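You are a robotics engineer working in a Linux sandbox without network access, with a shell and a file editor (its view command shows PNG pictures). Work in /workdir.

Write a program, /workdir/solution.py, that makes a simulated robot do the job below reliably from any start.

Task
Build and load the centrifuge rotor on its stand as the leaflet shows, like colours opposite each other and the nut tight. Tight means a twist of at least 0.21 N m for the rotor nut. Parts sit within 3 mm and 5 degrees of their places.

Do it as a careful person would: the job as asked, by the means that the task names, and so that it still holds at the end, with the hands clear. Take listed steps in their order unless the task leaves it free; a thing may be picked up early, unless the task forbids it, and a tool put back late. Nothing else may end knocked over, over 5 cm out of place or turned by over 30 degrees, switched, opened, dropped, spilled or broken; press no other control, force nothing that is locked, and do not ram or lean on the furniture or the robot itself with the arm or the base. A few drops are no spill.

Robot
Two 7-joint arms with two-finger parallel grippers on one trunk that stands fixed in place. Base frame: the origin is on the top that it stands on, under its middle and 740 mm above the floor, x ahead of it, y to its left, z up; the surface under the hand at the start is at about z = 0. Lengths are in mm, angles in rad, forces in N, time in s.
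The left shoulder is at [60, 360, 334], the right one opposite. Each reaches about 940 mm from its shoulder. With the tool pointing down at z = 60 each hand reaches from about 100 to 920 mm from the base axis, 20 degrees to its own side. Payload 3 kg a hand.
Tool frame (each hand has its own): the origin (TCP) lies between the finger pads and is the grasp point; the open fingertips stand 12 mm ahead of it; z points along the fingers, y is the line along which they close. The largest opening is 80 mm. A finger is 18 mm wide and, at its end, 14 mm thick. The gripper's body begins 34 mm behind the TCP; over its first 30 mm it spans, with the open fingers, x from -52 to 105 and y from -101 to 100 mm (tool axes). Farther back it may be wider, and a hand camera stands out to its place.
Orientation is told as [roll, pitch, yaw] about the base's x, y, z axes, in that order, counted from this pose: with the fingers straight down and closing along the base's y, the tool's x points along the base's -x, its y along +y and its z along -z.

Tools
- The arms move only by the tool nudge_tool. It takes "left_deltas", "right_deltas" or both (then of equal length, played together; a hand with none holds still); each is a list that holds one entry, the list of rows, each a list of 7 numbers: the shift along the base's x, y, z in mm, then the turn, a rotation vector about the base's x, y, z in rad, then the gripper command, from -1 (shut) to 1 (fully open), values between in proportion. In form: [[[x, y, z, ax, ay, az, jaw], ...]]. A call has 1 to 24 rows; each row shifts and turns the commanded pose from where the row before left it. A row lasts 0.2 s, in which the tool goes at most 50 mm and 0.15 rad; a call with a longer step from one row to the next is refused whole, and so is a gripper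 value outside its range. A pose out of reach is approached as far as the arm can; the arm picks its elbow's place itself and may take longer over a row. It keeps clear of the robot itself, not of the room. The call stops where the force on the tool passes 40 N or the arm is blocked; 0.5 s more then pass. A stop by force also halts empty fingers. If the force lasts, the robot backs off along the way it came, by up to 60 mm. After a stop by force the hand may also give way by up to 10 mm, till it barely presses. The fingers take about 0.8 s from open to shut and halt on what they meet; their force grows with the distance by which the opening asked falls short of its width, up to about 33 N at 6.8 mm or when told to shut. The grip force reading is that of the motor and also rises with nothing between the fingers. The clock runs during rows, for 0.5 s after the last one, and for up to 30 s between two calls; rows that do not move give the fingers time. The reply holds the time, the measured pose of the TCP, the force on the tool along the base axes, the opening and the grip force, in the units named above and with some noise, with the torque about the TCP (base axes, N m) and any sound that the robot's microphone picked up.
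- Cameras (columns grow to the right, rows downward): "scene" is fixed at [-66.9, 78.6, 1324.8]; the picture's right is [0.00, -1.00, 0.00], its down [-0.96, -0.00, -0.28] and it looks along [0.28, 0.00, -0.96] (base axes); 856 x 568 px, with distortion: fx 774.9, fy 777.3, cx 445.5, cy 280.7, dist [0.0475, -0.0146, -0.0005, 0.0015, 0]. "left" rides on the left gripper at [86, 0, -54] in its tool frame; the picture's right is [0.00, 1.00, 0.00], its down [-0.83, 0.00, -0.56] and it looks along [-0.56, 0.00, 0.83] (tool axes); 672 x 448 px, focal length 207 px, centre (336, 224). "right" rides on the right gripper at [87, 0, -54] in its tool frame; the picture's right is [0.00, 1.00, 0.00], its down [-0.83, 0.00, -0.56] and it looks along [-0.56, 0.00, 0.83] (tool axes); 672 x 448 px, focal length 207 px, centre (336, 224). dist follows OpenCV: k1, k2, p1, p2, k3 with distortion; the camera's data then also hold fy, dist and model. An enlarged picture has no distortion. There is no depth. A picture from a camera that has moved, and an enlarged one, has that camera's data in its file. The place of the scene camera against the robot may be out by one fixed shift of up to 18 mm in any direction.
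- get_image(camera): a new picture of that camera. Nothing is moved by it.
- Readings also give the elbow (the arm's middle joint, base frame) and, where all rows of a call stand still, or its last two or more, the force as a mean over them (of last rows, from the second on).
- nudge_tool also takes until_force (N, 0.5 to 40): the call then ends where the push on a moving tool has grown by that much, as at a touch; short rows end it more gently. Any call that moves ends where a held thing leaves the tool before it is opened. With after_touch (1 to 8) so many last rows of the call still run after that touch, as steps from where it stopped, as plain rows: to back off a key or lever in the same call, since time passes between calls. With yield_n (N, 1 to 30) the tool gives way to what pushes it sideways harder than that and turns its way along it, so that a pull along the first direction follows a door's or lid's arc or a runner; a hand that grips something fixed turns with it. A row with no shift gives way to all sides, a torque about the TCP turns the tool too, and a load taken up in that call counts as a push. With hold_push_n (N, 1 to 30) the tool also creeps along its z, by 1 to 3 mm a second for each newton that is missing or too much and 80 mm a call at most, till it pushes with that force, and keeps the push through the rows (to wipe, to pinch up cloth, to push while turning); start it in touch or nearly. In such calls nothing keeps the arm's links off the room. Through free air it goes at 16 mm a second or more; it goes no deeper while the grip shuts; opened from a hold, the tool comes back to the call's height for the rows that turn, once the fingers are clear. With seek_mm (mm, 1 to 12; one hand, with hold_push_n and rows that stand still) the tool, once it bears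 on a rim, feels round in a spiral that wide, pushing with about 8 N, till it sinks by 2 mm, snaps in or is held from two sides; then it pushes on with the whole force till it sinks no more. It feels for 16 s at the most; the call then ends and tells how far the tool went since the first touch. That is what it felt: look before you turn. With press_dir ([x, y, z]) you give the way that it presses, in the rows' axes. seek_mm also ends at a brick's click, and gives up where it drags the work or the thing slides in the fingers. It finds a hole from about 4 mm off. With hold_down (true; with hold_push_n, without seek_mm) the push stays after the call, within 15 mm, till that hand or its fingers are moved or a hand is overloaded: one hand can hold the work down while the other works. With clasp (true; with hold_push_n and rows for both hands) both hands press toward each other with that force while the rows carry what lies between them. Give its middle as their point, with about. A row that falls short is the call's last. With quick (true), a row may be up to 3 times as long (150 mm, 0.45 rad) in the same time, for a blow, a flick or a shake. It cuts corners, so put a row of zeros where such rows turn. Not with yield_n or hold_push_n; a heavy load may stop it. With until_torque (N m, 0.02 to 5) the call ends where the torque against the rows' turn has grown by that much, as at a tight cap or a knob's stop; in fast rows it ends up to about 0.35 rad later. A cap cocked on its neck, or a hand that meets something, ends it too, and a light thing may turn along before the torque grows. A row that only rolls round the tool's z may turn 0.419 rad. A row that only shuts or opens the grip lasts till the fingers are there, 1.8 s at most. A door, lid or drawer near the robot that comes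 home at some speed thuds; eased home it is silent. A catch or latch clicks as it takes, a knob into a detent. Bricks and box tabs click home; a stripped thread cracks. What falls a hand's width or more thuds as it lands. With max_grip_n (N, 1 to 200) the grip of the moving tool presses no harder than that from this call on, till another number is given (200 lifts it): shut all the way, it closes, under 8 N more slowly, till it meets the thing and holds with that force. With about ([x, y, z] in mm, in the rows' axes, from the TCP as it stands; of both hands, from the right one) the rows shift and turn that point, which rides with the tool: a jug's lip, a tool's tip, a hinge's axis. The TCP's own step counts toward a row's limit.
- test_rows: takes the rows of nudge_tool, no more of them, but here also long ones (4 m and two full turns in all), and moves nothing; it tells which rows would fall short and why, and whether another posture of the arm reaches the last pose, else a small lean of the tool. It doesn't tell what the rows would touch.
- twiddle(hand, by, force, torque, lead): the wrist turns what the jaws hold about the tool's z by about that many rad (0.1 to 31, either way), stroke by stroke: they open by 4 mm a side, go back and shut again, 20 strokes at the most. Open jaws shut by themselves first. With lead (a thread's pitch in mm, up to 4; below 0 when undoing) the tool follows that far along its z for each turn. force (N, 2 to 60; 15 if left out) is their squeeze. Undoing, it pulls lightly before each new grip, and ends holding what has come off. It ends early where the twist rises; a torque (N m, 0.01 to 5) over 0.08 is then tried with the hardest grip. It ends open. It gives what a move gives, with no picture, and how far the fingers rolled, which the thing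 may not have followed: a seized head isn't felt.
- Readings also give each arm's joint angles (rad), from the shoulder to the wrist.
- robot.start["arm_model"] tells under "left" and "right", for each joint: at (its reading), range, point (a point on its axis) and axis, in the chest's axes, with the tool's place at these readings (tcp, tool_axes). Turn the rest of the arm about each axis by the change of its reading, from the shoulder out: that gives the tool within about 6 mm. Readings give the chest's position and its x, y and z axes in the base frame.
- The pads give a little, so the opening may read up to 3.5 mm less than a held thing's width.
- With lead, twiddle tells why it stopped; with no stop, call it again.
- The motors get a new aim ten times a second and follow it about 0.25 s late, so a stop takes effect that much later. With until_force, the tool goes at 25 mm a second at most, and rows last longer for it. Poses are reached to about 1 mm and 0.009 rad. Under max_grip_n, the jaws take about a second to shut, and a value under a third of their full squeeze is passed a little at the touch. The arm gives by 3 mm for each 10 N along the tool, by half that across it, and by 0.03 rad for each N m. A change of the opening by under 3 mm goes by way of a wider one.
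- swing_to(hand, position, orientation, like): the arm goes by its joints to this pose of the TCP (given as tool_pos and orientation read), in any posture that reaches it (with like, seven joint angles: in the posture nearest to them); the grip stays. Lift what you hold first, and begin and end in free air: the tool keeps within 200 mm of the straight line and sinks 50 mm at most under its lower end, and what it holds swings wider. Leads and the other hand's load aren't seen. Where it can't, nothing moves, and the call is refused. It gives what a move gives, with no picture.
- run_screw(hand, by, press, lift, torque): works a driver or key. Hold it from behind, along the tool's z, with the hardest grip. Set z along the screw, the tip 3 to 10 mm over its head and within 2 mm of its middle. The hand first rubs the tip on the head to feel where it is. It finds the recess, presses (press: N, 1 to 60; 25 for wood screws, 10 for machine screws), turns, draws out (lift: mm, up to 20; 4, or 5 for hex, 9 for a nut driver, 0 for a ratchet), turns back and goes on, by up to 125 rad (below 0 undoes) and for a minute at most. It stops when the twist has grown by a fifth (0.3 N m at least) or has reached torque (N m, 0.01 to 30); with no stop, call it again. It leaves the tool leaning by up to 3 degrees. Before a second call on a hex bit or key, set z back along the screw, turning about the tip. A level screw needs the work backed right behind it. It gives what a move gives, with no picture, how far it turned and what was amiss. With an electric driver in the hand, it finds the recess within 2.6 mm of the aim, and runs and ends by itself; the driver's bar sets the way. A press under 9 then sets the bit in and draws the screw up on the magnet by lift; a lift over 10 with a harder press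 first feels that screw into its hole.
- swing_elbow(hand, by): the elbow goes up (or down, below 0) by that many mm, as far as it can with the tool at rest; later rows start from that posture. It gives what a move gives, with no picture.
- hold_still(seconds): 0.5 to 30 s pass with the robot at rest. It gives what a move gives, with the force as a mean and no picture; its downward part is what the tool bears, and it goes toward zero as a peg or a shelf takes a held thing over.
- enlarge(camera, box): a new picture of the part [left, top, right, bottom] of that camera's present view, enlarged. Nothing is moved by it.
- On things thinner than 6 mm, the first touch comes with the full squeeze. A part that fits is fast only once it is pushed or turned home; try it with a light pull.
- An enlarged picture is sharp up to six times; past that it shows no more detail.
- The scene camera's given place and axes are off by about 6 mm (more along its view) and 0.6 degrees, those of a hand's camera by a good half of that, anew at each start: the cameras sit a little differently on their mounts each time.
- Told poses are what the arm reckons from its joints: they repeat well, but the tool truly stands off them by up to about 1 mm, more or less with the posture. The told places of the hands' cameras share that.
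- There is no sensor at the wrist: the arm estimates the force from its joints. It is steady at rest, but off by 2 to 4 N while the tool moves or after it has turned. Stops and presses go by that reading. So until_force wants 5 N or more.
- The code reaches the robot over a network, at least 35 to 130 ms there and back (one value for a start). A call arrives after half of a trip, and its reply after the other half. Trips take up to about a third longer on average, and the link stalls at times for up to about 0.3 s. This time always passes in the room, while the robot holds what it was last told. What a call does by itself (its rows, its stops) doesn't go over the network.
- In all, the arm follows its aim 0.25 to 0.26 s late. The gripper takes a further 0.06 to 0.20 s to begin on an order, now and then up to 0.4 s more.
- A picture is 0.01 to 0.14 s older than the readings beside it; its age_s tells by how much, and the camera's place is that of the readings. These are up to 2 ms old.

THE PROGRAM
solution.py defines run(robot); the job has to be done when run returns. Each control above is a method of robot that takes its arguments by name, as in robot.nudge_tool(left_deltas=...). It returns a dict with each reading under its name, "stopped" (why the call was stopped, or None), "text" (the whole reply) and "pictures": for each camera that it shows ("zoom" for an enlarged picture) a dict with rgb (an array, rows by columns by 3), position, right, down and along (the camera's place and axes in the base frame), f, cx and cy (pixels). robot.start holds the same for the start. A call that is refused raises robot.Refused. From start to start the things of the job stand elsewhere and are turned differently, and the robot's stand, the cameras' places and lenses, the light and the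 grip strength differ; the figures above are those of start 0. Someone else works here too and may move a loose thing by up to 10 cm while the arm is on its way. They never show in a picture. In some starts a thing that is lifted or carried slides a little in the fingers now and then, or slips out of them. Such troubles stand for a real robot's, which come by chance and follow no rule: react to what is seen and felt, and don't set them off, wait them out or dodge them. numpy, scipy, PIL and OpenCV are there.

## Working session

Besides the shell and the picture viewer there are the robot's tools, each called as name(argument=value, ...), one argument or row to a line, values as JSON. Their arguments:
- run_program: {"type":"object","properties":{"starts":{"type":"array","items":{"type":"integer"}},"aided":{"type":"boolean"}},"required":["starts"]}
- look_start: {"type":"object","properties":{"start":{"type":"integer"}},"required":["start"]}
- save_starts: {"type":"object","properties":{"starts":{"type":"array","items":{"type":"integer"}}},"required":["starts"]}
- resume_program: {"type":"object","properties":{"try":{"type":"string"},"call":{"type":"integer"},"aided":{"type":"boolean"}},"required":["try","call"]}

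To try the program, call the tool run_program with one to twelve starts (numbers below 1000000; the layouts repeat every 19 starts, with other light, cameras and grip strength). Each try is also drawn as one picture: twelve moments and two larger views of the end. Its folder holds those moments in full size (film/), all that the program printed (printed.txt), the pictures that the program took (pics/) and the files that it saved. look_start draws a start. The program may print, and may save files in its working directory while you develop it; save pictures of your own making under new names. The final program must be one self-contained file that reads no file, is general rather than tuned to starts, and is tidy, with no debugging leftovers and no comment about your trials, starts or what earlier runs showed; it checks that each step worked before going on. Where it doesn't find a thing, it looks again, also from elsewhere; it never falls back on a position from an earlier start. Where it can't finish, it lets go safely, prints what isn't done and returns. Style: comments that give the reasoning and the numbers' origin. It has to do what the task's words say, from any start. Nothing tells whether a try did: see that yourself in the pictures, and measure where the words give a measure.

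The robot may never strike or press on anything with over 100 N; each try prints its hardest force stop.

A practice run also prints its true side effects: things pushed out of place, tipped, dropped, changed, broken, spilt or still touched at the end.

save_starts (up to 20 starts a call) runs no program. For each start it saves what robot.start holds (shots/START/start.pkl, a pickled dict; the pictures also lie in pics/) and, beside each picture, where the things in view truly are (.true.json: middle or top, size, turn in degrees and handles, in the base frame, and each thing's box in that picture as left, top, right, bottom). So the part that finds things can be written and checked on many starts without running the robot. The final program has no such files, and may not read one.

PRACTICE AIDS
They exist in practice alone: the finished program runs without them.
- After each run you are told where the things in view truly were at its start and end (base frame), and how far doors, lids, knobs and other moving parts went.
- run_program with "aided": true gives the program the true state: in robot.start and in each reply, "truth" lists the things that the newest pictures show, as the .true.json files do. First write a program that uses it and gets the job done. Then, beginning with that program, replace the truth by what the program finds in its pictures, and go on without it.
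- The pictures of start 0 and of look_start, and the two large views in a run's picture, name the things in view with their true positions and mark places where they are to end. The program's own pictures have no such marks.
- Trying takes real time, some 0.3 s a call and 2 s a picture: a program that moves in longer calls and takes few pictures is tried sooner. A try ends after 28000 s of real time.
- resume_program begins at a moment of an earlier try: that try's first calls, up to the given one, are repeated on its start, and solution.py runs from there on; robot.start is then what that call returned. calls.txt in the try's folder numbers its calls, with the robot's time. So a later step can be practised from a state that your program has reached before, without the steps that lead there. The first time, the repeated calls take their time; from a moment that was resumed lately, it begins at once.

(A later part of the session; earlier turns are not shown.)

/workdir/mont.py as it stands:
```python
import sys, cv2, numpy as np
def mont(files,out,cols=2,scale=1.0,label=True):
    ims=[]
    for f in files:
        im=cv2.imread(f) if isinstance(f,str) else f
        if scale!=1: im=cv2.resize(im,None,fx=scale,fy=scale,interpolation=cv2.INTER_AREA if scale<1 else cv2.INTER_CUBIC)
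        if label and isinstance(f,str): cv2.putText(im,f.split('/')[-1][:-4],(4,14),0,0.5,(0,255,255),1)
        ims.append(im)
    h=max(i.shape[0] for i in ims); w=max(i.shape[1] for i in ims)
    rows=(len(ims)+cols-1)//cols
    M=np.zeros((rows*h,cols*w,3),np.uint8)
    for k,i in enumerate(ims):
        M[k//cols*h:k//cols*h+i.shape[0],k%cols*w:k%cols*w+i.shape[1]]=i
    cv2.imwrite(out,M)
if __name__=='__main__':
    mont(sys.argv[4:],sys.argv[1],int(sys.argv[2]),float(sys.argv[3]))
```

View /tmp/m.jpg

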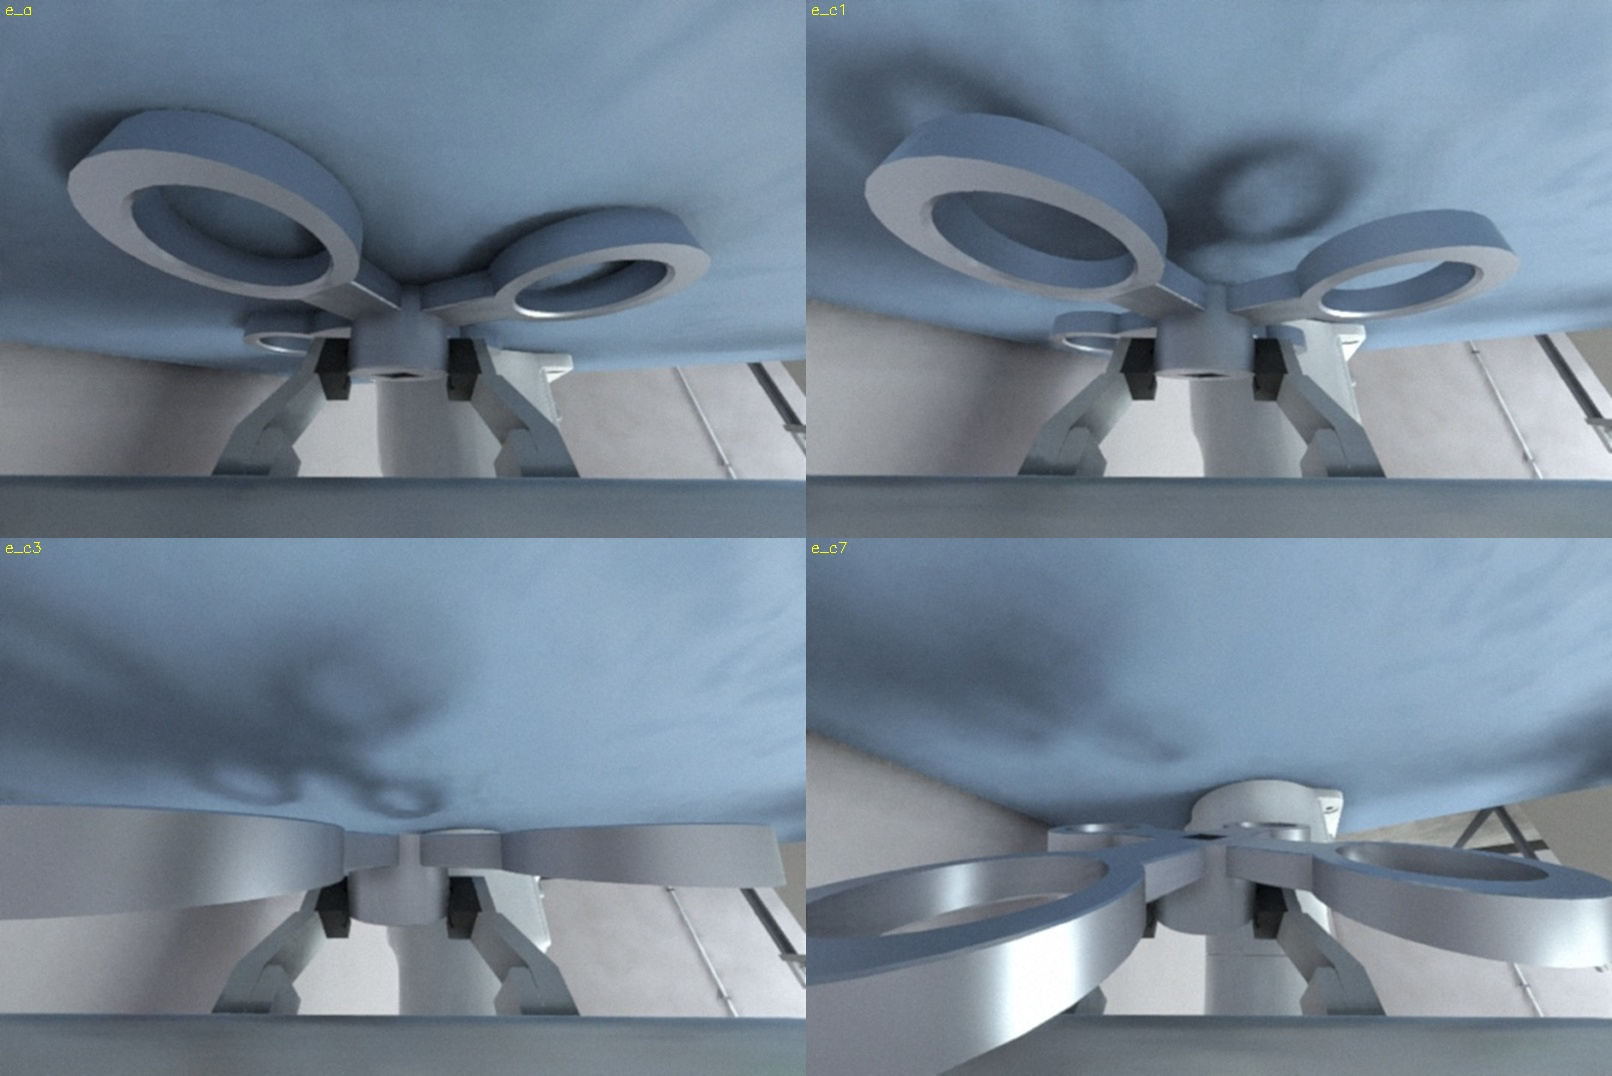

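View /workdir/runs/046_start103/film.png

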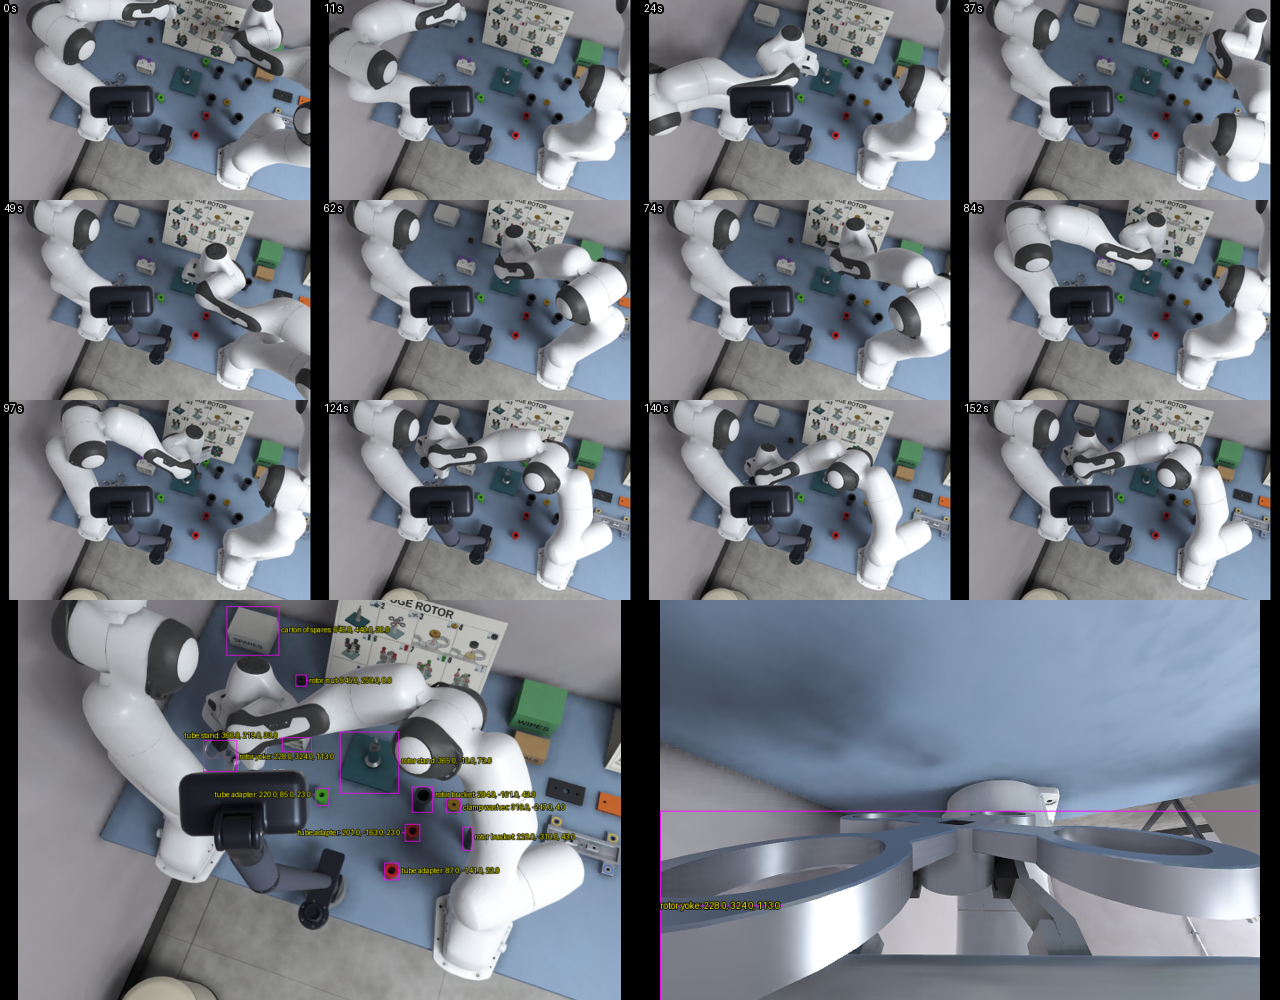

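```bash
cd /workdir && grep -n "STEP 10" runs/045_start96/log.txt | head; sed -n '/STEP 10/,$p' runs/045_start96/log.txt | grep -v "fit.*stand\|mounts" | cut -c1-230 | head -90; grep mounts runs/045_start96/log.txt | tail -8 | sed 's/.*\]\] //' | cut -c1-200
```

```text
277:[873] STEP 10 green adapter call 535
283:[926] STEP 10 green adapter call 576
289:[988] STEP 10 green adapter call 620
295:[1050] STEP 10 green adapter call 664
302:[1121] STEP 10 green adapter call 713
308:[1185] STEP 10 green adapter call 756
315:[1262] STEP 10 green adapter call 807
324:[1344] STEP 10 green adapter call 864
[873] STEP 10 green adapter call 535
[873] plan_pick green adapter LYING [61.28, -154.63, 13.8] NONE cpu 0.02
[873] PRINT Setback at the green adapter: no such part is to be seen where a hand can get at it.
[877]   glide left at [379.4, -9.7, 224.9] miss [0.1, -0.1, 0.1] rot 0 F [-0.9, 0.6, 0.8] w 51.0
[926]   fit 85 yoke 0.7 top [315.48, -9.42, 128.0] d [0.26, 0.49, 0.0] turn [0.0, 0.0, 0.07]
[926] STEP 10 green adapter call 576
[926] plan_pick green adapter LYING [61.28, -154.63, 13.8] NONE cpu 0.02
[926] PRINT Setback at the green adapter: no such part is to be seen where a hand can get at it.
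[935]   glide right at [315.1, -10.3, 256.2] miss [-0.5, -0.2, 0.4] rot 0 F [-0.6, -0.6, 1.2] w 51.3
[988]   fit 86 yoke 0.71 top [315.35, -9.44, 128.0] d [0.14, 0.47, 0.0] turn [0.0, 0.0, 0.07]
[988] STEP 10 green adapter call 620
[988] plan_pick green adapter LYING [61.17, -155.91, 13.8] NONE cpu 0.02
[988] PRINT Setback at the green adapter: no such part is to be seen where a hand can get at it.
[998]   glide right at [315.4, -10.2, 256.4] miss [-0.2, 0.1, 0.2] rot 0 F [0.5, -1.1, 0.8] w 51.3
[1050]   fit 87 yoke 0.72 top [315.44, -9.41, 128.0] d [0.23, 0.5, 0.0] turn [0.0, 0.0, 0.08]
[1050] STEP 10 green adapter call 664
[1050] plan_pick green adapter LYING [19.76, -149.96, 13.8] left yaw 1.56 lean 48.0 cost 10.02 [1.33, 0.52, 0.0, 2.16, 1.03, 1.01, 0.54] cpu 2.42
[1068]   fit 88 green adapter 0.31 top [72.27, -155.64, 18.6] d [6.78, -6.93, 0.0] turn [-0.0, 0.0, -5.51]
[1068] PRINT Setback at the green adapter: things have been moved near the green adapter.
[1072]   glide left at [70.7, -148.3, 124.4] miss [0.6, 0.3, 0.4] rot 0 F [-1.1, -0.1, 0.2] w 51.0
[1121]   fit 89 yoke 0.72 top [315.27, -9.27, 128.0] d [0.06, 0.65, 0.0] turn [0.0, 0.0, 0.05]
[1121] STEP 10 green adapter call 713
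[1121] plan_pick green adapter LYING [62.03, -154.87, 13.8] NONE cpu 0.03
[1121] PRINT Setback at the green adapter: no such part is to be seen where a hand can get at it.
[1132]   glide right at [315.2, -10.2, 256.5] miss [-0.1, 0.0, 0.8] rot 0 F [-1.9, 2.0, 1.0] w 51.3
[1185]   fit 90 yoke 0.71 top [315.45, -9.31, 128.0] d [0.24, 0.6, 0.0] turn [0.0, 0.0, 0.05]
[1185] STEP 10 green adapter call 756
[1185] plan_pick green adapter LYING [18.6, -149.4, 13.8] left yaw -178.74 lean 26.0 cost 17.13 [0.59, 0.63, 0.82, 2.32, 0.0, 0.47, -1.8] cpu 2.35
[1207]   fit 91 green adapter 0.19 top [47.68, -151.78, 18.6] d [-16.66, -3.39, 0.0] turn [0.0, -0.0, -1.29]
[1207] PRINT Setback at the green adapter: things have been moved near the green adapter.
[1211]   glide left at [67.8, -147.6, 124.4] miss [-0.7, 0.4, 0.5] rot 0 F [-0.8, 1.8, 0.0] w 51.0
[1262]   fit 92 yoke 0.71 top [315.39, -9.49, 128.0] d [0.18, 0.42, 0.0] turn [0.0, 0.0, 0.07]
[1262] STEP 10 green adapter call 807
[1262] plan_pick green adapter [46.68, -156.73, 0.0] right yaw -120.0 lean 0.0 cost 4.33 [-0.46, -0.13, 1.95, 2.81, -2.74, -0.3, 0.06] cpu 2.3
[1281]   glide right at [86.3, -129.1, 83.7] miss [-0.1, 0.25, 0.95] rot [-0.08, 0.13, -0.25] F [-1.1, 1.3, 1.2] w 51.3
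[1284]   fit 93 green adapter 0.13 top [45.78, -150.92, 46.0] d [-0.91, 5.8, 0.0] turn [0.0, 0.0, 0.0]
[1284] PRINT Setback at the green adapter: things have been moved near the green adapter.
[1287]   glide right at [46.7, -156.5, 153.5] miss [0.4, 0.3, 0.3] rot 0 F [-0.5, -0.5, 1.5] w 51.3
[1287]   route right 4 cpu 0.78
[1344]   fit 94 yoke 0.72 top [315.05, -9.29, 128.0] d [-0.17, 0.62, 0.0] turn [0.0, 0.0, 0.05]
[1344] STEP 10 green adapter call 864
[1344] plan_pick green adapter LYING [60.93, -155.47, 13.8] NONE cpu 0.02
[1344] PRINT Setback at the green adapter: no such part is to be seen where a hand can get at it.
[1356]   glide right at [315.3, -10.2, 256.1] miss [0.4, -0.2, 0.0] rot 0 F [2.5, 0.5, -0.7] w 51.3
[1360] PRINT Not done: green adapter, tube, tube.
[('tube', 383, 298), ('tube', 393, 345), ('green', 305, -345), ('green_LY', 61, -155)] stand [315.22, -9.91, 0.0] cpu 8.23
[('tube', 393, 344), ('tube', 383, 298), ('green_LY', 61, -155)] stand [315.22, -9.91, 0.0] cpu 8.08
[('tube', 383, 298), ('tube', 393, 344), ('green_LY', 61, -156)] stand [315.22, -9.91, 0.0] cpu 7.69
[('tube', 394, 345), ('tube', 383, 298), ('green_LY', 20, -150)] stand [315.22, -9.91, 0.0] cpu 8.39
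[('tube', 394, 345), ('tube', 383, 298), ('green_LY', 62, -155)] stand [315.22, -9.91, 0.0] cpu 9.8
[('tube', 393, 345), ('tube', 383, 298), ('green_LY', 19, -149)] stand [315.22, -9.91, 0.0] cpu 9.72
[('tube', 394, 345), ('tube', 383, 298), ('green', 47, -157)] stand [315.22, -9.91, 0.0] cpu 9.7
[('tube', 394, 345), ('tube', 383, 298), ('green_LY', 61, -155)] stand [315.22, -9.91, 0.0] cpu 10.56
```

View /workdir/runs/045_start96/film.png

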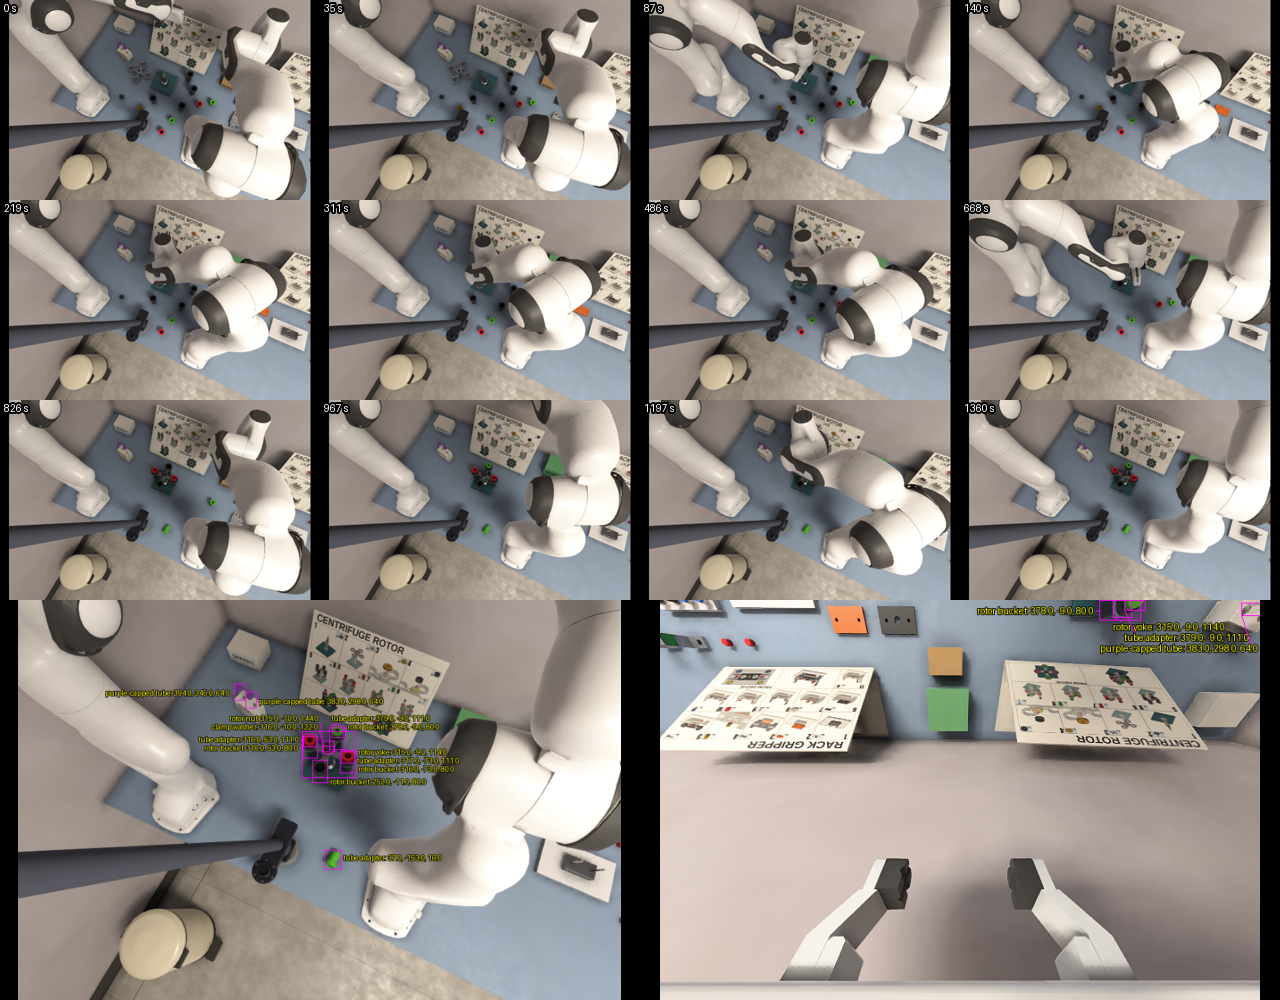

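```bash
cd /workdir && for f in runs/*/log.txt; do if grep -q "slipped" $f; then echo "== $f"; grep -B3 "slipped" $f | cut -c1-190 | grep -v "^--" ; grep "LYING" $f | head -3 | cut -c1-170; fi; done | head -150
```

```text
== runs/044_start83/log.txt
[767]   glide left at [150.5, -241.6, 89.6] miss [-0.08, 0.17, -0.13] rot [-0.06, 0.03, 0.02] F [1.4, 1.7, -0.2] w 60.3
[771]   glide left at [150.9, -241.9, 134.5] miss [0.5, -0.4, -0.1] rot 0 F [1.7, -0.3, -2.1] w 43.0
[771] plan_put held [39.24, 0.45, 80.55] left yaw -44.93 lean 26.07 cost 0.63 [0.76, -0.22, 0.19, 2.83, -0.37, 0.08, 0.54] cpu 0.09
[777] PRINT Setback at the bucket: the bucket has slipped out of the fingers.
[1116]   fit 76 bucket 0.78 top [353.9, -365.41, 85.0] d [0.58, -0.08, 0.0] turn [0.0, 0.0, 0.0]
[1120]   glide left at [353.4, -364.7, 107.3] miss [-0.5, 0.71, 0.3] rot [-0.23, 0.18, -0.0] F [-0.6, 1.7, -0.9] w 60.9
[1122]   glide left at [354.6, -365.4, 86.2] miss [0.7, 0.01, -0.8] rot [-0.07, -0.2, -0.0] F [-0.5, -0.4, 0.3] w 60.9
[1127] PRINT Setback at the bucket: the bucket has slipped out of the fingers.
[884] plan_pick bucket LYING [301.88, 239.66, 17.09] right yaw -207.67 lean 0.0 cost 8.42 [1.06, 0.66, 0.0, 1.84, 0.0, 0.64, -1.6] cpu 0.11
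== runs/044_start93/log.txt
[178]   fit 13 yoke 0.67 top [366.62, 167.95, 28.0] d [-0.19, 0.81, 0.0] turn [0.0, 0.0, 0.37]
[200]   glide right at [366.6, 167.7, 49.9] miss [-0.02, -0.25, -0.1] rot [-0.28, -0.03, 0.28] F [-3.9, -2.6, -0.9] w 54.0
[202]   glide right at [366.9, 168.1, 24.8] miss [0.28, 0.15, -0.2] rot [0.21, 0.01, -0.18] F [0.5, 1.2, -2.9] w 54.0
[206] PRINT Setback at the yoke: the yoke has slipped out of the fingers.
== runs/045_start104/log.txt
[649]   glide right at [422.3, -159.3, 86.4] miss [-0.14, -0.67, -0.6] rot [-0.09, 0.15, 0.19] F [-0.5, -0.1, 1.4] w 60.5
[652]   glide right at [421.9, -159.3, 131.7] miss [-0.4, 0.0, 0.3] rot 0 F [-1.1, 0.6, 0.0] w 44.1
[652] plan_put held [-0.72, 0.51, 86.4] right yaw -224.84 lean 0.17 cost 0.09 [1.08, 0.06, 0.0, 2.33, -0.0, 0.76, -1.28] cpu 0.07
[656] PRINT Setback at the bucket: the bucket has slipped out of the fingers.
[710] plan_pick bucket LYING LATER [387.33, -70.95, 17.09] left yaw -1.6 lean 13.0 cost 8.0 [1.2, 0.35, -0.15, 2.45, -0.57, 0.27, 1.57] cpu 0.07
[710] plan_pick bucket LYING [387.33, -70.95, 17.09] left yaw -1.6 lean 13.0 cost 8.0 [1.2, 0.35, -0.15, 2.45, -0.57, 0.27, 1.57] cpu 0.06
[743] plan_pick bucket LYING [387.33, -70.95, 17.09] left yaw -1.6 lean 13.0 cost 8.0 [1.2, 0.35, -0.15, 2.45, -0.57, 0.27, 1.57] cpu 0.07
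== runs/045_start96/log.txt
[517]   fit 51 bucket 0.78 top [164.17, -4.12, 85.0] d [-0.14, 0.82, 0.0] turn [0.0, 0.0, 0.0]
[519]   glide right at [164.4, -4.6, 106.8] miss [0.23, -0.48, -0.2] rot [-0.16, -0.08, -0.08] F [0.1, 0.0, 2.4] w 60.9
[520]   glide right at [164.2, -4.3, 87.3] miss [0.03, -0.18, 0.3] rot [-0.16, -0.08, -0.08] F [1.4, -0.4, 0.6] w 60.9
[524] PRINT Setback at the bucket: the bucket has slipped out of the fingers.
[776]   fit 78 green adapter 0.76 top [95.79, -159.66, 46.0] d [-0.08, 0.34, 0.0] turn [0.0, 0.0, 0.0]
[778]   glide left at [95.5, -159.3, 68.5] miss [-0.29, 0.36, 0.5] rot [0.11, -0.0, -0.13] F [0.8, -2.3, -0.4] w 51.3
[780]   glide left at [95.8, -159.5, 47.8] miss [0.01, 0.16, -0.2] rot [0.11, -0.0, -0.01] F [-0.6, 0.6, 1.2] w 51.3
[782] PRINT Setback at the green adapter: the green adapter has slipped out of the fingers.
[873] plan_pick green adapter LYING [61.28, -154.63, 13.8] NONE cpu 0.02
[926] plan_pick green adapter LYING [61.28, -154.63, 13.8] NONE cpu 0.02
[988] plan_pick green adapter LYING [61.17, -155.91, 13.8] NONE cpu 0.02
```

```bash
cd /workdir && python3 mont.py /tmp/m.jpg 3 0.8 runs/045_start96/fit088.jpg runs/045_start96/fit091.jpg runs/045_start96/fit093.jpg; ls runs/045_start96/survey*; cat dev/sumr.py | head -40
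```

```text
runs/045_start96/survey_079.pkl
runs/045_start96/survey_340.pkl
runs/045_start96/survey_512.pkl
runs/045_start96/survey_576.pkl
runs/045_start96/survey_620.pkl
runs/045_start96/survey_664.pkl
runs/045_start96/survey_713.pkl
runs/045_start96/survey_756.pkl
runs/045_start96/survey_807.pkl
runs/045_start96/survey_864.pkl
import sys,re
for d in sys.argv[1:]:
    print('==',d); L=open(d+'/log.txt').read().split('\n'); line=''
    for l in L:
        t=l.split(' ')[0]
        if 'STEP' in l: print(line) if line else 0; line=t+' '+' '.join(l.split()[2:-2])[:9].ljust(9)+' c'+l.split()[-1]
        elif 'plan_pick' in l:
            m=re.search(r'(left|right) yaw (\S+) lean (\S+)',l); line+=' %s%s/%s'%(m.group(1)[0],m.group(2)[:-2],m.group(3)[:-2]) if m else ' NONE'
        elif 'plan_put' in l: h=eval(re.search(r'held (\[.*?\])',l).group(1))
        elif 'check_grip' in l:
            g=eval(re.search(r'held (\[.*?\])',l).group(1)); line+=' grip(%.1f %.1f t%s)'%(g[0]-h[0],g[2]-h[2],re.search(r'tilt (\S+)',l).group(1)[:4])
        elif ' fit ' in l:
            m=re.search(r'fit (\d+) (.*?) (\S+) top .*? d (\[.*?\])',l); line+=' %s:%s'%(m.group(1),m.group(3)[1:] if m.group(3)[0]=='0' else m.group(3)); last=m.group(4)
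        elif 'STOP' in l:
            line+=' <'+('touch' if 'changed by' in l else 'sank' if 'sank' in l else 'TQ'+re.search(r'row (\d+)',l).group(1) if 'torque grew' in l else l.split('STOP')[1][:90])+'>'
        elif ' roll ' in l and 'grip' not in line[-400:].split('<touch>')[-1]: line+=' grip'+l.split('grip')[1].split()[0]
        elif 'PRINT' in l: line+=' !!'+l.split('PRINT')[1][:110]
        elif 'put_down' in l or 'TRUTH' in l or 'route' in l or 'strangers' in l or 'NOTE' in l: line+=' {'+l.split(None,1)[1][:80].strip()+'}'
    print(line)
```

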